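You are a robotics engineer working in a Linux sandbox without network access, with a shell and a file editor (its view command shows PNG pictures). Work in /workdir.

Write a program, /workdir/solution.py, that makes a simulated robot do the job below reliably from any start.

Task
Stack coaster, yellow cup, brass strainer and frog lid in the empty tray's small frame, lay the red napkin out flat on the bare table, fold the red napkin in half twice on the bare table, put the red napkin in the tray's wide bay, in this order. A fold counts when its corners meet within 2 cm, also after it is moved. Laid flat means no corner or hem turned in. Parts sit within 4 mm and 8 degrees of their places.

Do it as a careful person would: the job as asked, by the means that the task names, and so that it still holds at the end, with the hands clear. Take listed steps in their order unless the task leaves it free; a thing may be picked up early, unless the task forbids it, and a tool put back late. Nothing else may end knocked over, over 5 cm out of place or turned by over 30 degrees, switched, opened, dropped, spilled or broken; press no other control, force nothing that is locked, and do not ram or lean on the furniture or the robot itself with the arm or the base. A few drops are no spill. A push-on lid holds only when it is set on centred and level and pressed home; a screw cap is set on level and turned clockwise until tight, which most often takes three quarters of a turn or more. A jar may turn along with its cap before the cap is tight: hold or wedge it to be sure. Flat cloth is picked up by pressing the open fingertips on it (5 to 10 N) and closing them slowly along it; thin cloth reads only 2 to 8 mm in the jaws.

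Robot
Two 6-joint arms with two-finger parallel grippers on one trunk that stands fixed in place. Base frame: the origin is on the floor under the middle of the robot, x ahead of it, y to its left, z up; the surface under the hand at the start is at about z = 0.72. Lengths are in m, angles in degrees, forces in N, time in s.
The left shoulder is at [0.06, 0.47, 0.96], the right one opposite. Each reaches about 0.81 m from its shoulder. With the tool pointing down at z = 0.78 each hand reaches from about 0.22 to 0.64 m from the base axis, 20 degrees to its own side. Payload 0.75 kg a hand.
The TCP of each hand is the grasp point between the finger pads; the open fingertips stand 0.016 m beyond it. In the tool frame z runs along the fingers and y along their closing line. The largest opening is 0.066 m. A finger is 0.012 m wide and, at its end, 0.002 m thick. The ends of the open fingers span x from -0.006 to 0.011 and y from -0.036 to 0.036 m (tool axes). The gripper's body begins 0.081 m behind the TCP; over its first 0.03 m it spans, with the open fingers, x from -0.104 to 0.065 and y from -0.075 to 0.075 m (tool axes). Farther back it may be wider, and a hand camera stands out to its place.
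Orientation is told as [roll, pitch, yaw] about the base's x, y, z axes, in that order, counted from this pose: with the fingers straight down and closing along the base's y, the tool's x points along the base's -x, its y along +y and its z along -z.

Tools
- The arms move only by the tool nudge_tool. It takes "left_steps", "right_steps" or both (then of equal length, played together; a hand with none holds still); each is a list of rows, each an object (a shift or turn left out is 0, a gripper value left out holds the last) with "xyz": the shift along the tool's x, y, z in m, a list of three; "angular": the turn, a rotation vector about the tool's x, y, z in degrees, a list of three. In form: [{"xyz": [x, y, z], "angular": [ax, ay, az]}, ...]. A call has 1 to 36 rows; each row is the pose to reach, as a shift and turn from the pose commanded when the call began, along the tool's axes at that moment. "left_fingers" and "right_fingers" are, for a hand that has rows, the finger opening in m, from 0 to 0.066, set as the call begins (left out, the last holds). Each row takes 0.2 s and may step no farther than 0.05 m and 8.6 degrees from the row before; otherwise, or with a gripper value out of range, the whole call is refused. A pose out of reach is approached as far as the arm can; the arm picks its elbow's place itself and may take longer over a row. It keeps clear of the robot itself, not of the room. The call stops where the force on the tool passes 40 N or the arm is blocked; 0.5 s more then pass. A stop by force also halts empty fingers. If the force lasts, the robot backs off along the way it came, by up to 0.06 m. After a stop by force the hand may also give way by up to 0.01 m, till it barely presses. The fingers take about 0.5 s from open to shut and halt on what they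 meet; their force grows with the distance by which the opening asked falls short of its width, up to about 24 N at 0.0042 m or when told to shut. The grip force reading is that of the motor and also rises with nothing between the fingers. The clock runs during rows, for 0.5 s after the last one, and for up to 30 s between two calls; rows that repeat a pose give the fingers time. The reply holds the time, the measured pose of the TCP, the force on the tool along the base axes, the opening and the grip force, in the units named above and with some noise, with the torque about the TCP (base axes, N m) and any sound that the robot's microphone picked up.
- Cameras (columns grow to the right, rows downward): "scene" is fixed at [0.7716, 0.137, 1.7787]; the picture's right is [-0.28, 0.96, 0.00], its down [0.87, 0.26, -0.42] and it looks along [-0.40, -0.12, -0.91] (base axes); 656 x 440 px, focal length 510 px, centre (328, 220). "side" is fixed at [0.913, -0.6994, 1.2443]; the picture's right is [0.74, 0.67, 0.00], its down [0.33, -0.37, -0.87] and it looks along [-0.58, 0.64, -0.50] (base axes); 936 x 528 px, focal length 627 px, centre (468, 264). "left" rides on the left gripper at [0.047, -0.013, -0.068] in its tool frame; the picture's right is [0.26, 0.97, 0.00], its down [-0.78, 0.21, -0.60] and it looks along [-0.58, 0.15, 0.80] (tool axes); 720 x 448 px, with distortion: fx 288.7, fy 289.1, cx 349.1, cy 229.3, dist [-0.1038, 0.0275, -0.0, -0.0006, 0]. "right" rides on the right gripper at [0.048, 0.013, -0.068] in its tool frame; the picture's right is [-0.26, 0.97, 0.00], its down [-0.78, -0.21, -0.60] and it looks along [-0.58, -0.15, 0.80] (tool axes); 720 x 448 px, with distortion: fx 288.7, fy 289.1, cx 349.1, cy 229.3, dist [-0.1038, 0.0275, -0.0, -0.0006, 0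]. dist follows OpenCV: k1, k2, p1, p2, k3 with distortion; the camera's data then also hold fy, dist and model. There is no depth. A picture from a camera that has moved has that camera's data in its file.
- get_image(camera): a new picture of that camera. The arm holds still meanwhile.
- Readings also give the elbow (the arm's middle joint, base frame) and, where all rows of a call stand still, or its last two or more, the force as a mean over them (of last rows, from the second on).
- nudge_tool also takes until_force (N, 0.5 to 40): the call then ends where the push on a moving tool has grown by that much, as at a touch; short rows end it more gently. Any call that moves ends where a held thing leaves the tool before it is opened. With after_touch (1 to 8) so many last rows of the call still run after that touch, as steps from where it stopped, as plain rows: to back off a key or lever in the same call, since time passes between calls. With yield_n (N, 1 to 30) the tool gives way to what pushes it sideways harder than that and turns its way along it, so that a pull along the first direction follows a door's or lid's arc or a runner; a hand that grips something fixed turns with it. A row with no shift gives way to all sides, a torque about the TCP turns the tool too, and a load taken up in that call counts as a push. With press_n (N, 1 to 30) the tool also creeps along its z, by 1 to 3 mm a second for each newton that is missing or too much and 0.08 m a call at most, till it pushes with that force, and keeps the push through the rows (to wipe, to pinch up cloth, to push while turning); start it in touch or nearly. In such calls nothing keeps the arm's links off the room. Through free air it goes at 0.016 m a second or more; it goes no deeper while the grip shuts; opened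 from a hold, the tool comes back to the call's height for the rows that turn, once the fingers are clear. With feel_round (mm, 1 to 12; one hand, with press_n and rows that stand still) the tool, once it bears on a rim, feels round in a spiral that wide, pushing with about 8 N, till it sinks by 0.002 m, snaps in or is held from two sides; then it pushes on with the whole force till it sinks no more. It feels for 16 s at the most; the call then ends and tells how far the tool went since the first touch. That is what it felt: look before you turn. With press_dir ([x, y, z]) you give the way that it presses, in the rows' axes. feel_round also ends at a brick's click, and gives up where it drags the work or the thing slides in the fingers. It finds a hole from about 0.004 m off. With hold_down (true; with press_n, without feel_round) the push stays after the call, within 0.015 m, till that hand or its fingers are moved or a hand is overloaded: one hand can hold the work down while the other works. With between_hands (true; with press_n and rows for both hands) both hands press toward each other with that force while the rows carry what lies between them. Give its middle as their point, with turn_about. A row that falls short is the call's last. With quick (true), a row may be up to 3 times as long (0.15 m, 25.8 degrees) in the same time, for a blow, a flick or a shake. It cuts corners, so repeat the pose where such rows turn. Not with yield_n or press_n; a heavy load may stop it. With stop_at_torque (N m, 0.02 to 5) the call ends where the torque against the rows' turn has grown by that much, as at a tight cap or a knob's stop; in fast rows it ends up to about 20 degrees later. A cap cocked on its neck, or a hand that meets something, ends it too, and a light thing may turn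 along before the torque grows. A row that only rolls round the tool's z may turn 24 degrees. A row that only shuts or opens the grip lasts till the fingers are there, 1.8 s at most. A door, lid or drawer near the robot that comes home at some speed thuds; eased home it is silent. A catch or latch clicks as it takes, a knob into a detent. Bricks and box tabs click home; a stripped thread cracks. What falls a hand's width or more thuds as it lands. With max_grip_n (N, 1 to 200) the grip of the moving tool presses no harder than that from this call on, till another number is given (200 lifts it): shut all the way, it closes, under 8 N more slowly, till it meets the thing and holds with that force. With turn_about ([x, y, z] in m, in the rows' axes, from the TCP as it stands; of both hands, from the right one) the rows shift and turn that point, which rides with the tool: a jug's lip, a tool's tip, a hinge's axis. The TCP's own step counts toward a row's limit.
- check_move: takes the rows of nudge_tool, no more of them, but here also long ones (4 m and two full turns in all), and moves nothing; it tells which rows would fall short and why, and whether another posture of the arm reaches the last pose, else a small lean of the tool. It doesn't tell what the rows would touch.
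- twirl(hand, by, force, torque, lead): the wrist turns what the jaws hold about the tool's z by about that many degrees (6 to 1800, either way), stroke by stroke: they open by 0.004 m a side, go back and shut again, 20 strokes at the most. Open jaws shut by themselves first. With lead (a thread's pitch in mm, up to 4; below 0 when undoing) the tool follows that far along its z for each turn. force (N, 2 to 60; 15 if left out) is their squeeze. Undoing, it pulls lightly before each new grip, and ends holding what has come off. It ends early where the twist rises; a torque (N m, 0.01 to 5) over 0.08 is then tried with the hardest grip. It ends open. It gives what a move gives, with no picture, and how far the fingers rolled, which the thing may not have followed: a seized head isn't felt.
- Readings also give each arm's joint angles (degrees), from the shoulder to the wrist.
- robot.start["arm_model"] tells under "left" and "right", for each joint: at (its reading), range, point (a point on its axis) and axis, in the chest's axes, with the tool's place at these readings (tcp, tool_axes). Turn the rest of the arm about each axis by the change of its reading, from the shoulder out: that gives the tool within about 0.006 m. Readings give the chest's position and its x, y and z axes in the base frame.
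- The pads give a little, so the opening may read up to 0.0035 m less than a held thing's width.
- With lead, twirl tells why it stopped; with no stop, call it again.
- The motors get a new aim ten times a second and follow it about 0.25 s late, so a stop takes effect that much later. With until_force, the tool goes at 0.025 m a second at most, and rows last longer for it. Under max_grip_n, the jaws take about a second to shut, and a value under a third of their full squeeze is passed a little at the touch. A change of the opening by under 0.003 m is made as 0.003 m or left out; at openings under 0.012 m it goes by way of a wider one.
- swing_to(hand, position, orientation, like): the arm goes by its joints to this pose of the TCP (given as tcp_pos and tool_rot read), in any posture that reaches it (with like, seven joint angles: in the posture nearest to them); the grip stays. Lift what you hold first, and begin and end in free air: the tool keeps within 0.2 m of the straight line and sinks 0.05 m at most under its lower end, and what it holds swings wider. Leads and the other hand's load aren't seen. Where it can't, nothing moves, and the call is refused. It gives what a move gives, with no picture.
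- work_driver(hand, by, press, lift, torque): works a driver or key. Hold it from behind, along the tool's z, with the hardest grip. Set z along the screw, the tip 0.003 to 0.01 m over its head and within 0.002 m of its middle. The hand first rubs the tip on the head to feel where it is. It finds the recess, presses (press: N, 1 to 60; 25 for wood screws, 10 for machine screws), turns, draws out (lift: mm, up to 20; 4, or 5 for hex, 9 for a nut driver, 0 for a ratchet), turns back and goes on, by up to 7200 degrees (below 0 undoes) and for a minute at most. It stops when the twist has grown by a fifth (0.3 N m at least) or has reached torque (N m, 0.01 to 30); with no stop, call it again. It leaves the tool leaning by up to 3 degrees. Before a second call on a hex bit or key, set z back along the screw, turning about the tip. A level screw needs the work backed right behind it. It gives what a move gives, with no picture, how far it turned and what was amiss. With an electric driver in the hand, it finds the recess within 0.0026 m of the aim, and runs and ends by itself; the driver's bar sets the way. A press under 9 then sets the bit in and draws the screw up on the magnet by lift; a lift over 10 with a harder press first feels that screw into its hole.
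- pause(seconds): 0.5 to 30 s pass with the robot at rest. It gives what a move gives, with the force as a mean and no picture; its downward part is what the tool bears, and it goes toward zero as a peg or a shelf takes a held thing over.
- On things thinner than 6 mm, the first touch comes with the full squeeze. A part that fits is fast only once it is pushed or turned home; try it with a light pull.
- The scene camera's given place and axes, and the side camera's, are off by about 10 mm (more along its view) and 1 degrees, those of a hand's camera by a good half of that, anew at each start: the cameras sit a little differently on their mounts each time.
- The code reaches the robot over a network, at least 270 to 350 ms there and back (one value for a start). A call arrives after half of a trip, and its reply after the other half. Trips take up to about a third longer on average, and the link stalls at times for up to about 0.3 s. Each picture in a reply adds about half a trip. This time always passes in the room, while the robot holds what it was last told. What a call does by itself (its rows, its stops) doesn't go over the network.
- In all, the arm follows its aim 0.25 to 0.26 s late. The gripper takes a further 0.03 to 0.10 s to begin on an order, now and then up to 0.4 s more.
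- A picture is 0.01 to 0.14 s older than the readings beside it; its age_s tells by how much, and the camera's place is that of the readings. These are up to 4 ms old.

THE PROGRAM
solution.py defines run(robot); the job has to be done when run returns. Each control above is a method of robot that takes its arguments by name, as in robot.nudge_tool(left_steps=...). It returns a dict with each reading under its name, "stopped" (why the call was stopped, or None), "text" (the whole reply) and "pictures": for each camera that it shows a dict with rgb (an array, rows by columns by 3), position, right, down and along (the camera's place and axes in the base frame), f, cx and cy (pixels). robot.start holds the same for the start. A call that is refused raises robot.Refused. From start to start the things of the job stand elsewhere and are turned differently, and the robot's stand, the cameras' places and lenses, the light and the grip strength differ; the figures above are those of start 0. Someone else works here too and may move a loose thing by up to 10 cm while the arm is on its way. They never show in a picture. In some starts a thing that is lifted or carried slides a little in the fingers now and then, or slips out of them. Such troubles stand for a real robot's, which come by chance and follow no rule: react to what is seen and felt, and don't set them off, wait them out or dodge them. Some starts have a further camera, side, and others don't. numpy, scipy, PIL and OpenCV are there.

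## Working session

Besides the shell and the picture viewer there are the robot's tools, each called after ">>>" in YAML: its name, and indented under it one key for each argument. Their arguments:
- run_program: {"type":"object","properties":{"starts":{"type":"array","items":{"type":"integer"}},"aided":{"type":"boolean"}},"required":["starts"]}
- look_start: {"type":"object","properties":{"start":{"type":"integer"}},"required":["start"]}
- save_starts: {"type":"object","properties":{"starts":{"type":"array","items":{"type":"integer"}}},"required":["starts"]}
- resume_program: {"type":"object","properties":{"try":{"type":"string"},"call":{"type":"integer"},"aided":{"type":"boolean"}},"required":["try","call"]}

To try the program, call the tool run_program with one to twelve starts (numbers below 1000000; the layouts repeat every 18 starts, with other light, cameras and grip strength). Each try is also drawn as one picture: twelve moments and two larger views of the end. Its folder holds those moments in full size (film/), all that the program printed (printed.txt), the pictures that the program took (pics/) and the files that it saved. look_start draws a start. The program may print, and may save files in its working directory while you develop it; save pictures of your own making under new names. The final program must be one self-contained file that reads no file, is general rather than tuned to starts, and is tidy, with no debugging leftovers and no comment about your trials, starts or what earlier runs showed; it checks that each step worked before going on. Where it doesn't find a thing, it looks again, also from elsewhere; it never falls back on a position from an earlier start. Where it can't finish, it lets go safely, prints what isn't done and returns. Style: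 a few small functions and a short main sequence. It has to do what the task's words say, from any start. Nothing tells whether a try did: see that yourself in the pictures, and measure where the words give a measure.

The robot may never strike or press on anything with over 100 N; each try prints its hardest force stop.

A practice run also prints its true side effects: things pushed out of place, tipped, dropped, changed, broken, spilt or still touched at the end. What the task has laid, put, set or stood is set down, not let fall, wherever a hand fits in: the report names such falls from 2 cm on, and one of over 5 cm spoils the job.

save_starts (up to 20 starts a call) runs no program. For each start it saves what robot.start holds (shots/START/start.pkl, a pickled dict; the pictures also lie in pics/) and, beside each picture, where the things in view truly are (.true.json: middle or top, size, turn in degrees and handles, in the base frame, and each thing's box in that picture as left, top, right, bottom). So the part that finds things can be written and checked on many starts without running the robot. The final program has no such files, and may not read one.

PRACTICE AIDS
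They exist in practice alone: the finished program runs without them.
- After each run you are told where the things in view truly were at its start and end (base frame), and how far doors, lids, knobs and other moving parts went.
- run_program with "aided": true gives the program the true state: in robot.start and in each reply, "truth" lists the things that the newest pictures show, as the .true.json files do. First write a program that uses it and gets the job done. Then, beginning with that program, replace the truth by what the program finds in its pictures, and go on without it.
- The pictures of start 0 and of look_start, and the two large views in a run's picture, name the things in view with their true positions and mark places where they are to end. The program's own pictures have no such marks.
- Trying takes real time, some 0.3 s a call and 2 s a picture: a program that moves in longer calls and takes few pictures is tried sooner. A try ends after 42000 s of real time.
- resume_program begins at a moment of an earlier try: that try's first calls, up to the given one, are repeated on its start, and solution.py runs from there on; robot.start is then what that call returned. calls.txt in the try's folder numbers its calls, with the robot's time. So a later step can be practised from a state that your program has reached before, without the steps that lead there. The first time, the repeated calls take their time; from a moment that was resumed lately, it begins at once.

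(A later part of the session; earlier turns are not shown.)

>>> run_program:
  starts: [1,2,6,8,9,10,15]
  aided: true

```text
start 1: the program ran to its end; ended at 362 s after 211 calls; force stops 0; side effects: none; picture: runs/074_start1/film.png
truly, at the start (base frame, m): wooden coaster middle [0.575, 0.3, 0.728], turned -81.0 degrees; yellow guest cup middle [0.564, 0.192, 0.745], turned -87.0 degrees; brass strainer middle [0.48, 0.098, 0.736], turned -136.0 degrees; frog lid middle [0.374, 0.106, 0.737], turned -177.0 degrees; red napkin middle [0.407, -0.265, 0.738], its own corners [[0.317, -0.209, 0.749], [0.343, -0.345, 0.748], [0.499, -0.321, 0.725], [0.462, -0.175, 0.73]], 31% lying open; bare table top [0.493, 0.04, 0.72], turned -90.0 degrees; tray's wide bay top [0.385, 0.364, 0.726], turned -90.0 degrees; bamboo dish middle [0.41, -0.265, 0.731], turned -77.0 degrees; guest tray middle [0.385, 0.32, 0.728], turned -90.0 degrees; spare wooden slat middle [0.692, 0.385, 0.886], turned -90.0 degrees; white tea cup middle [0.702, 0.458, 0.872], turned 145.0 degrees
truly, at the end (base frame, m): wooden coaster middle [0.384, 0.22, 0.734], turned -90.0 degrees; yellow guest cup middle [0.385, 0.22, 0.765], turned -167.0 degrees; brass strainer middle [0.386, 0.221, 0.784], turned -131.0 degrees; frog lid middle [0.386, 0.222, 0.811], turned -155.0 degrees; red napkin middle [0.407, -0.265, 0.738], its own corners [[0.317, -0.209, 0.749], [0.343, -0.345, 0.748], [0.499, -0.321, 0.725], [0.462, -0.175, 0.73]], 31% lying open; bare table top [0.493, 0.04, 0.72], turned -90.0 degrees; tray's wide bay top [0.385, 0.36, 0.726], turned -90.0 degrees; guest tray middle [0.385, 0.316, 0.728], turned -90.0 degrees; bamboo dish middle [0.41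, -0.265, 0.731], turned -77.0 degrees

start 2: the program ran to its end; ended at 323 s after 172 calls; force stops 0; side effects: none; picture: runs/074_start2/film.png
truly, at the start (base frame, m): wooden coaster middle [0.743, 0.305, 0.728], turned 52.0 degrees; yellow guest cup middle [0.667, 0.168, 0.745], turned 4.0 degrees; brass strainer middle [0.491, 0.064, 0.736], turned -88.0 degrees; frog lid middle [0.484, 0.175, 0.737], turned -159.0 degrees; red napkin middle [0.527, -0.272, 0.738], its own corners [[0.443, -0.208, 0.749], [0.455, -0.345, 0.748], [0.613, -0.337, 0.725], [0.591, -0.188, 0.73]], 31% lying open; bare table top [0.593, 0.09, 0.72], turned -90.0 degrees; tray's wide bay top [0.485, 0.414, 0.726], turned -90.0 degrees; guest tray middle [0.485, 0.37, 0.728], turned -90.0 degrees; spare wooden slat middle [0.791, 0.435, 0.886], turned -90.0 degrees; white tea cup middle [0.802, 0.508, 0.872], turned 145.0 degrees; purple-banded tea cup middle [0.765, 0.585, 0.876], turned 171.0 degrees; bamboo dish middle [0.53, -0.273, 0.731], turned -83.0 degrees
truly, at the end (base frame, m): wooden coaster middle [0.484, 0.275, 0.734], turned -90.0 degrees; yellow guest cup middle [0.485, 0.275, 0.765], turned -16.0 degrees; brass strainer middle [0.484, 0.276, 0.784], turned -106.0 degrees; frog lid middle [0.484, 0.276, 0.811], turned -149.0 degrees; red napkin middle [0.527, -0.272, 0.738], its own corners [[0.443, -0.208, 0.749], [0.455, -0.345, 0.748], [0.613, -0.337, 0.725], [0.591, -0.188, 0.73]], 31% lying open; bare table top [0.593, 0.09, 0.72], turned -90.0 degrees; tray's wide bay top [0.485, 0.414, 0.726], turned -90.0 degrees; guest tray middle [0.485, 0.37, 0.728], turned -90.0 degrees
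truly, parts that move: tea scale tare button slides from 0 (shut) to 2 (open) mm: -0 at the start, -0 to -0 on the way, -0 at the end

start 6: the program ran to its end; ended at 34 s after 24 calls; force stops 0; side effects: none; picture: runs/074_start6/film.png
truly, at the start (base frame, m): wooden coaster middle [0.521, 0.301, 0.728], turned -104.0 degrees; yellow guest cup middle [0.517, 0.064, 0.745], turned 151.0 degrees; brass strainer middle [0.365, 0.107, 0.736], turned -150.0 degrees; frog lid middle [0.296, 0.016, 0.737], turned 139.0 degrees; red napkin middle [0.418, -0.284, 0.738], its own corners [[0.331, -0.224, 0.749], [0.35, -0.361, 0.748], [0.507, -0.345, 0.725], [0.477, -0.197, 0.73]], 31% lying open; bare table top [0.443, 0.04, 0.72], turned -90.0 degrees; tray's wide bay top [0.335, 0.364, 0.726], turned -90.0 degrees; guest tray middle [0.335, 0.32, 0.728], turned -90.0 degrees; spare wooden slat middle [0.641, 0.385, 0.886], turned -90.0 degrees; bamboo dish middle [0.421, -0.285, 0.731], turned -80.0 degrees; white-rimmed tasting cup middle [0.745, 0.153, 0.754], turned -160.0 degrees; white tea cup middle [0.652, 0.458, 0.872], turned 145.0 degrees; purple-banded tea cup middle [0.615, 0.535, 0.876], turned 171.0 degrees; pitted tasting cup middle [0.777, 0.058, 0.756], turned 175.0 degrees
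truly, at the end (base frame, m): wooden coaster middle [0.521, 0.301, 0.728], turned -104.0 degrees; yellow guest cup middle [0.517, 0.064, 0.745], turned 151.0 degrees; brass strainer middle [0.365, 0.107, 0.736], turned -150.0 degrees; frog lid middle [0.296, 0.016, 0.737], turned 139.0 degrees; red napkin middle [0.418, -0.284, 0.738], its own corners [[0.331, -0.224, 0.749], [0.35, -0.361, 0.748], [0.507, -0.345, 0.725], [0.477, -0.197, 0.73]], 31% lying open; bare table top [0.443, 0.04, 0.72], turned -90.0 degrees; tray's wide bay top [0.335, 0.364, 0.726], turned -90.0 degrees; guest tray middle [0.335, 0.32, 0.728], turned -90.0 degrees; bamboo dish middle [0.421, -0.285, 0.731], turned -80.0 degrees; spare wooden slat middle [0.641, 0.385, 0.886], turned -90.0 degrees; purple-banded tea cup middle [0.615, 0.535, 0.876], turned 171.0 degrees; white tea cup middle [0.652, 0.458, 0.872], turned 145.0 degrees

start 8: the program ran to its end; ended at 302 s after 163 calls; force stops 0; side effects: none; picture: runs/074_start8/film.png
truly, at the start (base frame, m): wooden coaster middle [0.657, 0.248, 0.728], turned 128.0 degrees; yellow guest cup middle [0.572, 0.064, 0.745], turned -69.0 degrees; brass strainer middle [0.431, 0.086, 0.736], turned 15.0 degrees; frog lid middle [0.372, -0.037, 0.737], turned 28.0 degrees; red napkin middle [0.461, -0.353, 0.738], its own corners [[0.388, -0.277, 0.749], [0.378, -0.414, 0.748], [0.536, -0.43, 0.725], [0.537, -0.28, 0.73]], 31% lying open; bare table top [0.493, 0.04, 0.72], turned -90.0 degrees; tray's wide bay top [0.385, 0.364, 0.726], turned -90.0 degrees; guest tray middle [0.385, 0.32, 0.728], turned -90.0 degrees; bamboo dish middle [0.464, -0.354, 0.731], turned -92.0 degrees; spare wooden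 slat middle [0.692, 0.385, 0.886], turned -90.0 degrees; white tea cup middle [0.702, 0.458, 0.872], turned 145.0 degrees
truly, at the end (base frame, m): wooden coaster middle [0.386, 0.225, 0.734], turned 90.0 degrees; yellow guest cup middle [0.384, 0.226, 0.767], turned -108.0 degrees; brass strainer middle [0.385, 0.226, 0.786], turned 23.0 degrees; frog lid middle [0.387, 0.224, 0.813], turned 70.0 degrees; red napkin middle [0.461, -0.353, 0.738], its own corners [[0.388, -0.277, 0.749], [0.378, -0.414, 0.748], [0.536, -0.43, 0.725], [0.537, -0.28, 0.73]], 31% lying open; bare table top [0.493, 0.04, 0.72], turned -90.0 degrees; tray's wide bay top [0.385, 0.364, 0.726], turned -90.0 degrees; guest tray middle [0.385, 0.32, 0.728], turned -90.0 degrees; bamboo dish middle [0.464, -0.354, 0.731], turned -92.0 degrees
truly, parts that move: tea scale tare button slides from 0 (shut) to 2 (open) mm: -0 at the start, -0 to -0 on the way, -0 at the end

start 9: the program ran to its end; ended at 624 s after 352 calls; force stops 0; side effects: none; picture: runs/074_start9/film.png
truly, at the start (base frame, m): wooden coaster middle [0.688, 0.188, 0.728], turned -2.0 degrees; yellow guest cup middle [0.61, -0.067, 0.745], turned -25.0 degrees; brass strainer middle [0.486, -0.085, 0.736], turned -78.0 degrees; frog lid middle [0.357, -0.051, 0.737], turned 148.0 degrees; red napkin middle [0.455, -0.385, 0.738], its own corners [[0.391, -0.301, 0.749], [0.366, -0.436, 0.748], [0.521, -0.471, 0.725], [0.539, -0.322, 0.73]], 32% lying open; bare table top [0.493, -0.06, 0.72], turned -90.0 degrees; tray's wide bay top [0.385, 0.264, 0.726], turned -90.0 degrees; guest tray middle [0.385, 0.22, 0.728], turned -90.0 degrees; spare wooden slat middle [0.691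, 0.285, 0.886], turned -90.0 degrees; bamboo dish middle [0.458, -0.387, 0.731], turned -98.0 degrees; white tea cup middle [0.702, 0.358, 0.872], turned 145.0 degrees; white-rimmed tasting cup middle [0.795, 0.053, 0.754], turned -160.0 degrees; purple-banded tea cup middle [0.665, 0.435, 0.876], turned 171.0 degrees
truly, at the end (base frame, m): wooden coaster middle [0.387, 0.121, 0.734], turned 90.0 degrees; yellow guest cup middle [0.388, 0.121, 0.765], turned 0.0 degrees; brass strainer middle [0.387, 0.12, 0.784], turned -108.0 degrees; frog lid middle [0.388, 0.121, 0.811], turned 12.0 degrees; red napkin middle [0.455, -0.385, 0.738], its own corners [[0.391, -0.301, 0.749], [0.366, -0.436, 0.748], [0.521, -0.471, 0.725], [0.539, -0.322, 0.73]], 32% lying open; bare table top [0.493, -0.06, 0.72], turned -90.0 degrees; tray's wide bay top [0.385, 0.26, 0.726], turned -90.0 degrees; guest tray middle [0.385, 0.216, 0.728], turned -90.0 degrees; bamboo dish middle [0.458, -0.387, 0.731], turned -98.0 degrees
truly, parts that move: tea scale tare button slides from 0 (shut) to 2 (open) mm: -0 at the start, -0 to -0 on the way, -0 at the end

start 10: the program ran to its end; ended at 280 s after 139 calls; force stops 0; side effects: none; picture: runs/074_start10/film.png
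truly, at the start (base frame, m): wooden coaster middle [0.609, 0.159, 0.728], turned -112.0 degrees; yellow guest cup middle [0.548, 0.054, 0.745], turned -56.0 degrees; brass strainer middle [0.45, -0.07, 0.736], turned -137.0 degrees; frog lid middle [0.358, -0.062, 0.737], turned 112.0 degrees; red napkin middle [0.438, -0.402, 0.738], its own corners [[0.39, -0.308, 0.749], [0.342, -0.437, 0.748], [0.489, -0.497, 0.725], [0.532, -0.353, 0.73]], 31% lying open; bare table top [0.493, -0.06, 0.72], turned -90.0 degrees; tray's wide bay top [0.385, 0.264, 0.726], turned -90.0 degrees; guest tray middle [0.385, 0.22, 0.728], turned -90.0 degrees; bamboo dish middle [0.441, -0.404, 0.731], turned -108.0 degrees; spare wooden slat middle [0.691, 0.285, 0.886], turned -90.0 degrees
truly, at the end (base frame, m): wooden coaster middle [0.384, 0.127, 0.734], turned -90.0 degrees; yellow guest cup middle [0.384, 0.128, 0.765], turned -100.0 degrees; brass strainer middle [0.385, 0.127, 0.784], turned -156.0 degrees; frog lid middle [0.384, 0.127, 0.811], turned 124.0 degrees; red napkin middle [0.438, -0.402, 0.738], its own corners [[0.39, -0.308, 0.749], [0.342, -0.437, 0.748], [0.489, -0.497, 0.725], [0.532, -0.353, 0.73]], 31% lying open; bare table top [0.493, -0.06, 0.72], turned -90.0 degrees; tray's wide bay top [0.385, 0.264, 0.726], turned -90.0 degrees; guest tray middle [0.385, 0.22, 0.728], turned -90.0 degrees; bamboo dish middle [0.441, -0.404, 0.731], turned -108.0 degrees

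start 15: the program ran to its end; ended at 360 s after 209 calls; force stops 0; side effects: none; picture: runs/074_start15/film.png
truly, at the start (base frame, m): wooden coaster middle [0.642, 0.342, 0.728], turned 5.0 degrees; yellow guest cup middle [0.613, 0.081, 0.745], turned -7.0 degrees; brass strainer middle [0.472, 0.174, 0.736], turned 147.0 degrees; frog lid middle [0.515, 0.046, 0.737], turned 133.0 degrees; red napkin middle [0.484, -0.222, 0.738], its own corners [[0.42, -0.137, 0.749], [0.394, -0.273, 0.748], [0.549, -0.308, 0.725], [0.568, -0.159, 0.73]], 31% lying open; bare table top [0.543, 0.09, 0.72], turned -90.0 degrees; tray's wide bay top [0.435, 0.414, 0.726], turned -90.0 degrees; bamboo dish middle [0.486, -0.223, 0.731], turned -99.0 degrees; guest tray middle [0.435, 0.37, 0.728], turned -90.0 degrees
truly, at the end (base frame, m): wooden coaster middle [0.433, 0.275, 0.734], turned 90.0 degrees; yellow guest cup middle [0.434, 0.275, 0.765], turned 39.0 degrees; brass strainer middle [0.433, 0.275, 0.784], turned 154.0 degrees; frog lid middle [0.434, 0.275, 0.811], turned 127.0 degrees; red napkin middle [0.484, -0.222, 0.738], its own corners [[0.42, -0.137, 0.749], [0.394, -0.273, 0.748], [0.549, -0.308, 0.725], [0.568, -0.159, 0.73]], 31% lying open; bare table top [0.543, 0.09, 0.72], turned -90.0 degrees; tray's wide bay top [0.435, 0.414, 0.726], turned -90.0 degrees; guest tray middle [0.435, 0.37, 0.728], turned -90.0 degrees; bamboo dish middle [0.486, -0.223, 0.731], turned -99.0 degrees
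truly, parts that move: tea scale tare button slides from 0 (shut) to 2 (open) mm: -0 at the start, -0 to -0 on the way, -0 at the end
```

```bash
cd /workdir && for r in runs/074_*; do echo $r; grep -h RES $r/dev.txt | grep -v 'there True\|inhand\|set True' | cut -c5-150; done
```

```text
runs/074_start1
cal 0.82 [[4, 5], [10, 4], [5, 8], [6, 8], [6, 6], [6, 4]]
take coaster True l 18 45 0.0531 33
seated False [0.0, 0.0, 0.0] [0. 0. 0.] TRUE [5, -1, 4] 0 9.0
  there False 0.35 [1.9, 1.0, -4.3]
take coaster False l 2 5 0.0661 53
again [-1.3, 2.2, -3.0]
  there False 0.4 [1.9, 0.6, -3.0]
take coaster False l 9 5 0.0661 59
again [-1.1, 2.0, -3.0]
  there False 0.31 [2.7, 1.0, -3.0]
take coaster False l 10 5 0.0661 65
again [-0.8, 1.9, -3.0]
take coaster True l 10 5 0.0531 77
seated True [-0.3, 1.3, 0.7] [ 0.  -0.1 -0.1] TRUE [1, 1, 0] 0 0.0
take cup False l -28 10 0.0661 104
again [1.6, 1.6, 0.0]
take cup True l 29 15 0.0531 118
seated False [0.0, 0.0, 0.0] [0. 0. 0.] TRUE [1, 0, -1] 5 
take cup True l -37 5 0.0539 142
seated True [-0.8, -1.6, 0.7] [ 0.1 -0.   0. ] TRUE [0, -2, 0] 0 
take strainer True l -41 5 0.051 168
seated True [0.6, 0.3, 1.0] [-0.  0.  0.] TRUE [1, 0, 0] 0 
take lid True l -48 5 0.0505 195
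seated True [-0.5, 0.7, 1.6] [-0. -0.  0.] TRUE [1, 0, 1] 0 
final [([-1, -2, 0], 0), ([0, -2, 0], 0), ([1, -1, 0], 0), ([1, 0, 1], 0)]
runs/074_start10
cal 0.77 [[8, 1], [9, -3], [9, 2], [8, 1], [8, 0], [8, 0]]
drag None [-10.4, -23.9, 0.0]
again [2.0, 1.4, 0.0]
take coaster True l -22 20 0.053 48
seated True [0.5, -0.9, 0.6] [-0.  -0.  -0.2] TRUE [1, -1, 0] 0 0.0
take cup True l -40 30 0.053 73
seated True [-0.6, -0.8, 1.7] [-0.1  0.   0. ] TRUE [0, 0, 0] 0 
take strainer True l -54 35 0.051 97
seated True [-0.0, 1.5, 1.2] [-0. -0.  0.] TRUE [0, 2, 0] 0 
take lid True l -60 20 0.0503 122
seated True [-1.7, 1.0, 1.9] [-0. -0.  0.] TRUE [-1, 1, 1] 0 
final [([-1, 1, 0], 0), ([-1, 2, 0], 0), ([0, 1, 0], 0), ([-1, 1, 1], 0)]
runs/074_start15
cal 0.75 [[1, -1], [1, -3], [2, 0], [0, -2], [0, -1], [1, -2]]
drag None [-48.3, -87.3, 0.0]
again [0.7, 0.6, 0.0]
take coaster True l -88 10 0.0531 42
seated True [-1.5, 0.4, -0.5] [-0.   0.1  0.1] TRUE [-2, -1, 0] 0 0.0
take cup True l -35 35 0.0533 66
seated True [-2.2, 0.3, 1.2] [-0.1 -0.1  0. ] TRUE [-2, 0, 0] 0 
take strainer True l -36 5 0.0514 89
seated True [-0.6, -0.1, 0.3] [-0.  0.  0.] TRUE [0, -1, 0] 0 
take lid True l -43 20 0.0506 118
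seated False [0.0, 0.0, 0.0] [0. 0. 0.] TRUE [-3, 0, 1] 0 
take lid True l -28 5 0.0506 144
seated False [0.0, 0.0, 0.0] [0. 0. 0.] TRUE [-2, 0, 1] 0 
take lid True l -28 5 0.0506 168
seated False [0.0, 0.0, 0.0] [0. 0. 0.] TRUE [-3, 0, 1] 0 
take lid True l -28 5 0.0506 193
seated True [-1.5, -0.2, 1.5] [0. 0. 0.] TRUE [-1, -1, 1] 0 
final [([-2, -1, 0], 0), ([-1, -1, 0], 0), ([-2, -1, 0], 0), ([-1, -1, 1], 0)]
runs/074_start2
cal 0.85 [[5, -3], [6, -4], [8, -3], [5, -4], [5, -4], [5, -4]]
drag None [-85.3, -50.0, 0.0]
again [1.7, -0.8, 0.0]
take coaster True l -40 25 0.0532 42
seated False [0.0, 0.0, 0.0] [0. 0. 0.] TRUE [5, 1, 0] 3 1.0
take coaster True l 0 5 0.053 71
seated True [-1.2, 0.5, 0.3] [-0.  0.  0.] TRUE [-1, -1, 0] 0 0.0
take cup True l -37 40 0.0534 99
seated True [-1.3, -0.2, 2.1] [-0.  -0.1  0. ] TRUE [0, 0, -1] 5 
  there False 0.0 [-93.0, 2.9, 0.0]
take strainer False l -43 15 0.0659 118
again [0.3, -3.1, 0.0]
take strainer True l -38 35 0.0503 129
seated True [-1.4, 0.3, 0.6] [-0.  0.  0.] TRUE [-1, 0, 0] 0 
take lid True l -35 0 0.0502 152
seated True [-2.1, 0.9, 2.1] [-0. -0.  0.] TRUE [-1, 0, 1] 0 
final [([-1, -1, 0], 0), ([0, -1, 0], 0), ([-1, 0, 0], 0), ([-1, 0, 1], 0)]
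runs/074_start6
cal 0.7 [[-6, 2], [-11, -7], [-5, -1], [-6, 2], [-8, 2], [-8, 1]]
STRAIN 9.8 ['hd-23 t43>-19']
drag Trouble cannot reach the coaster
Trouble cannot reach the coaster
runs/074_start8
cal 0.74 [[4, 2], [8, 1], [6, 5], [4, 2], [4, 2], [5, 1]]
take coaster True l 30 45 0.0538 39
seated False [0.0, 0.0, 0.0] [0. 0. 0.] TRUE [0, -3, 0] 4 -4.0
take coaster True l -4 5 0.0533 63
seated True [-0.0, -0.8, 0.8] [-0.  -0.   0.4] TRUE [1, -1, 0] 0 0.0
take cup True l -38 30 0.0529 90
seated True [-0.4, -0.3, 1.7] [0.1 0.1 0. ] TRUE [0, 0, -2] 6 
take strainer True l -46 5 0.0514 118
seated True [0.5, 0.3, 1.5] [-0.  0.  0.] TRUE [0, 0, -2] 6 
take lid True l -58 15 0.0505 144
seated True [0.0, -0.3, 1.3] [-0. -0.  0.] TRUE [2, -2, -1] 6 
final [([1, -1, 0], 0), ([-1, 0, -2], 6), ([0, 0, -2], 6), ([2, -2, -1], 6)]
runs/074_start9
cal 0.77 [[1, -1], [-2, -4], [3, -2], [0, -3], [-1, -3], [-1, -2]]
drag None [-151.9, -85.6, 0.0]
again [-0.4, -1.0, 0.0]
take coaster True l -85 20 0.0538 46
seated False [0.0, 0.0, 0.0] [0. 0. 0.] TRUE [3, -2, 0] 5 7.0
  there False 0.38 [-4.9, 1.5, 0.1]
take coaster False l -1 5 0.0661 69
again [-2.0, -0.7, 1.0]
take coaster True l 7 5 0.0536 80
seated True [-0.7, 1.2, 0.3] [-0.   0.  -0.4] TRUE [0, 2, 0] 0 0.0
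take cup True r 36 35 0.0529 104
seated False [0.0, 0.0, 0.0] [0. 0. 0.] TRUE [2, 5, -3] 7 
  there False 0.38 [-1.3, -0.2, 0.5]
take cup False l -47 5 0.0661 121
again [-1.6, 5.2, -10.0]
  there False 0.4 [2.0, 1.8, -10.0]
take cup False l -46 5 0.0661 127
again [-1.6, 5.2, -10.0]
take cup True l -46 5 0.0529 138
seated True [-1.2, 0.7, 1.8] [-0.1  0.1  0. ] TRUE [-1, 0, -2] 6 
take strainer True r 12 35 0.0515 166
set False 61 [98.6, -210.3, -48.0]
again [-3.0, -1.4, 0.0]
take strainer True l -52 20 0.0509 179
seated True [-0.6, 1.8, 1.4] [-0. -0.  0.] TRUE [-1, 2, -1] 6 
take lid True l -60 15 0.0506 205
seated False [0.0, 0.0, 0.0] [0. 0. 0.] TRUE [3, 4, -1] 6 
take lid True l -47 5 0.0508 233
seated False [0.0, 0.0, 0.0] [0. 0. 0.] TRUE [3, 6, -2] 6 
take lid True l -47 5 0.0502 260
seated False [0.0, 0.0, 0.0] [0. 0. 0.] TRUE [2, 4, -2] 6 
take lid True l -47 5 0.0504 283
seated False [0.0, 0.0, 0.0] [0. 0. 0.] TRUE [4, 4, -1] 6 
take lid True l -47 5 0.0502 306
seated False [0.0, 0.0, 0.0] [0. 0. 0.] TRUE [-2, 1, 1] 0 
take lid True l -47 5 0.0508 332
seated True [1.2, -0.3, 1.8] [-0.  0.  0.] TRUE [3, -1, 1] 0 
final [([2, -1, 0], 0), ([3, -1, 0], 0), ([2, -2, 0], 0), ([3, -1, 1], 0)]
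```

```bash
cd /workdir && ls && wc -l src/*.py dev/*.py
```

```text
__pycache__
bak
build.sh
dev
pics
r.sh
res.sh
runs
shots
show.sh
solution.py
src
start0
tmp
   100 src/a_base.py
    85 src/b1_room.py
   247 src/b2_robot.py
   269 src/c_vision.py
   129 src/d_survey.py
   206 src/e_stack.py
    20 dev/cam.py
    17 dev/col.py
   102 dev/fit0.py
    58 dev/fit1.py
    72 dev/fit2.py
    21 dev/fric.py
   139 dev/hooks.py
    28 dev/kin.py
    28 dev/sfm.py
    22 dev/x1.py
    18 dev/x2.py
     7 dev/x3.py
    13 dev/x4.py
    21 dev/x5.py
   116 dev/x6.py
    79 dev/x7.py
    19 dev/x8.py
    38 dev/x9.py
  1854 total
```

```bash
cd /workdir && cat src/a_base.py src/b1_room.py
```

```text
"""Stacks a guest tea set in its tray, then lays out, folds and stows the napkin.

The scene camera finds things and checks each step; the hand cameras calibrate the arms
and measure close up. A hand's pose is that of the point between its fingertips.
Lengths are in metres and angles in degrees unless a comment says otherwise.
"""
import copy

import cv2
import numpy as np
from scipy import ndimage
from scipy.optimize import least_squares
from scipy.spatial.transform import Rotation

TABLE = 0.72                 # height of the table top
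TIP = 0.016                  # fingertips beyond the TCP
OPEN = 0.066                 # largest finger opening
UP = np.array([0.0, 0.0, 1.0])


class Trouble(Exception):
    """A step that could not be done."""


# ---------------------------------------------------------------- geometry

def turn(vector):
    """Rotation matrix of a rotation vector in radians."""
    return cv2.Rodrigues(np.asarray(vector, float))[0]


def frame(rotation=np.eye(3), position=(0, 0, 0)):
    pose = np.eye(4)
    pose[:3, :3], pose[:3, 3] = rotation, position
    return pose


def level(position, yaw=0.0):
    return frame(turn(UP * np.radians(yaw)), position)


def hand_pose(tip, yaw=0.0, lean=0.0):
    """Fingers down, closing across the heading yaw and leaning toward it."""
    return level(tip, yaw) @ frame(turn([0, -np.radians(lean), 0]) @ np.diag([-1.0, 1, -1]))


def aimed(target, yaw, lean, away):
    """A hand pose at a distance from the target, which then shows clear of the fingers in its camera."""
    return hand_pose(target, yaw, lean) @ frame(position=[0.3 * away - 0.014, 0, -away])


def shifted(pose, by):
    return frame(position=by) @ pose


def nudged(pose, change):
    """The pose after a shift and a turn (radians) about its own origin."""
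    return frame(turn(change[3:]) @ pose[:3, :3], pose[:3, 3] + change[:3])


def apply(pose, points):
    return np.asarray(points) @ pose[:3, :3].T + pose[:3, 3]


def gap(a, b):
    """Shift and rotation vector (radians) from pose a to pose b, in base axes."""
    return b[:3, 3] - a[:3, 3], Rotation.from_matrix(b[:3, :3] @ a[:3, :3].T).as_rotvec()


def between(a, b, share):
    shift, spin = gap(a, b)
    return frame(turn(spin * share) @ a[:3, :3], a[:3, 3] + shift * share)


def norm(v):
    return np.linalg.norm(v, axis=-1)


def dot(a, b):
    return np.sum(a * b, axis=-1)


def unit(v):
    return v / (norm(v)[..., None] + 1e-12)


def heading(v):
    return np.degrees(np.arctan2(v[1], v[0]))


def toward(yaw):
    return np.array([np.cos(np.radians(yaw)), np.sin(np.radians(yaw)), 0.0])


def wrap(angle, period=360):
    return (angle + period / 2) % period - period / 2


def at_height(point, height):
    return np.array([point[0], point[1], TABLE + height])


# ---------------------------------------------------------------- keeping clear

def hand_balls():
    """Balls that enclose a hand, fingers first: x, y, z and radius in its frame, and the side it opens to."""
    fingers = [(0, side * r / 2, -back, r, side) for back, r in ((.03, .009), (.055, .015), (.08, .021))
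               for side in (-1, 1)]
    rail = [(x, y, -.11, .017, 0) for x in (-.015, .015) for y in (-.06, -.03, 0, .03, .06)]
    camera = [(x, y, -.093, .016, 0) for x in (.04, .053) for y in (-.012, .012)]
    rest = [(-.05, 0, -.125, .025, 0), (-.085, 0, -.125, .028, 0), (-.085, 0, -.15, .025, 0),
            (0, 0, -.15, .04, 0), (0, 0, -.19, .04, 0)]
    return np.array(fingers + rail + camera + rest)


class Room:
    """What the arms must keep clear of, and how far poses fail to."""

    BALLS = hand_balls()
    RADII = np.r_[BALLS[:, 3], [.04] * 5]
    MARGIN = 0.007

    def __init__(self):
        self.boxes = {}
        self.put("platform", [-.04, 0, .81], [.2, .62, .035])

    def put(self, name, middle, half, yaw=0.0):
        self.boxes[name] = (level(middle, yaw), np.array(half))

    def top_near(self, point, radius):
        """The height of the tallest thing on the table within a radius of a point."""
        return max([TABLE] + [pose[2, 3] + half[2] for pose, half in self.boxes.values() if norm(
            np.maximum(np.abs((point - pose[:3, 3]) @ pose[:3, :2]) - half[:2], 0)) <= radius])

    def arm_strain(self, arm, poses, width):
        """For a stack of poses: the centres of the arm's balls, and by how much each limit is passed."""
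        elbow, wrist, angles = arm.posture(poses)
        local = self.BALLS[:, :3] + np.outer(self.BALLS[:, 4], [0, width / 2, 0])
        hand = np.einsum("nij,kj->nki", poses[:, :3, :3], local) + poses[:, None, :3, 3]
        balls = np.hstack([hand, wrist[:, None] + (elbow - wrist)[:, None] * np.linspace(0, 1, 5)[:, None]])
        span = norm(wrist - arm.shoulder)[:, None]
        over = [span - 0.57, 0.2 - span, (np.abs(angles) - [150, 118, 165]) / 500, (18 - angles[:, 1:2]) / 500,
                (TABLE + self.MARGIN + self.RADII - balls[..., 2])[:, 6:]]
        for pose, half in self.boxes.values():
            beyond = np.abs((balls - pose[:3, 3]) @ pose[:3, :3]) - half
            over.append(self.RADII + self.MARGIN - norm(np.maximum(beyond, 0)) - np.minimum(beyond.max(-1), 0))
        return balls, np.hstack(over)

    def strain(self, poses, widths):
        """By how much each limit is passed, for stacks of poses of one or both arms."""
        parts = [self.arm_strain(arm, poses[arm], widths[arm]) for arm in poses]
        over = [part[1] for part in parts]
        if len(parts) == 2:
            apart = norm(parts[0][0][:, :, None] - parts[1][0][:, None]) - self.RADII - self.RADII[:, None]
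            over.append(1.5 * self.MARGIN - apart.min(-1))
        return np.maximum(np.hstack(over), 0)

    def ease(self, goals, widths, give, change=None):
        """Poses near the goals that pass no limit, the change that leads to them and the strain left.

        give tells, for each arm that may yield, how readily it does: the shift, then the turns
        about its heading, its closing line and the vertical.
        """
        scale = np.concatenate([np.r_[[g[0]] * 3, np.radians(g[1:])] for g in give.values()])
        last = np.zeros(len(scale)) if change is None else change
        change, probes = last, np.vstack([np.zeros(len(scale)), np.eye(len(scale)) * 0.01])

        def varied(changes):
            poses = {arm: np.repeat(goal[None], len(changes), 0) for arm, goal in goals.items()}
            for arm, part in zip(give, np.split(changes * scale, len(give), 1)):
                axes = level([0, 0, 0], heading(goals[arm][:3, 1]) - 90)[:3, :3]
                tilt, spin = (Rotation.from_rotvec(part[:, 3:] * share @ axes.T) for share in ([1, 1, 0], [0, 0, 1]))
                poses[arm][:, :3, :3] = (spin * tilt).as_matrix() @ goals[arm][:3, :3]
                poses[arm][:, :3, 3] += part[:, :3]
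            return poses

        for count in range(30):
            over = self.strain(varied(change + probes), widths) / 0.001
            slope = (over[1:] - over[0]) / 0.01
            step = np.linalg.solve(slope @ slope.T + np.eye(len(scale)), -slope @ over[0] - change + 0.5 * last)
            if norm(step) < 0.01:
                break
            change = change + step / max(1, norm(step) / (0.5 * 0.85 ** count))
        poses = varied(change[None])
        return {arm: poses[arm][0] for arm in give}, change, self.strain(poses, widths).max()
```

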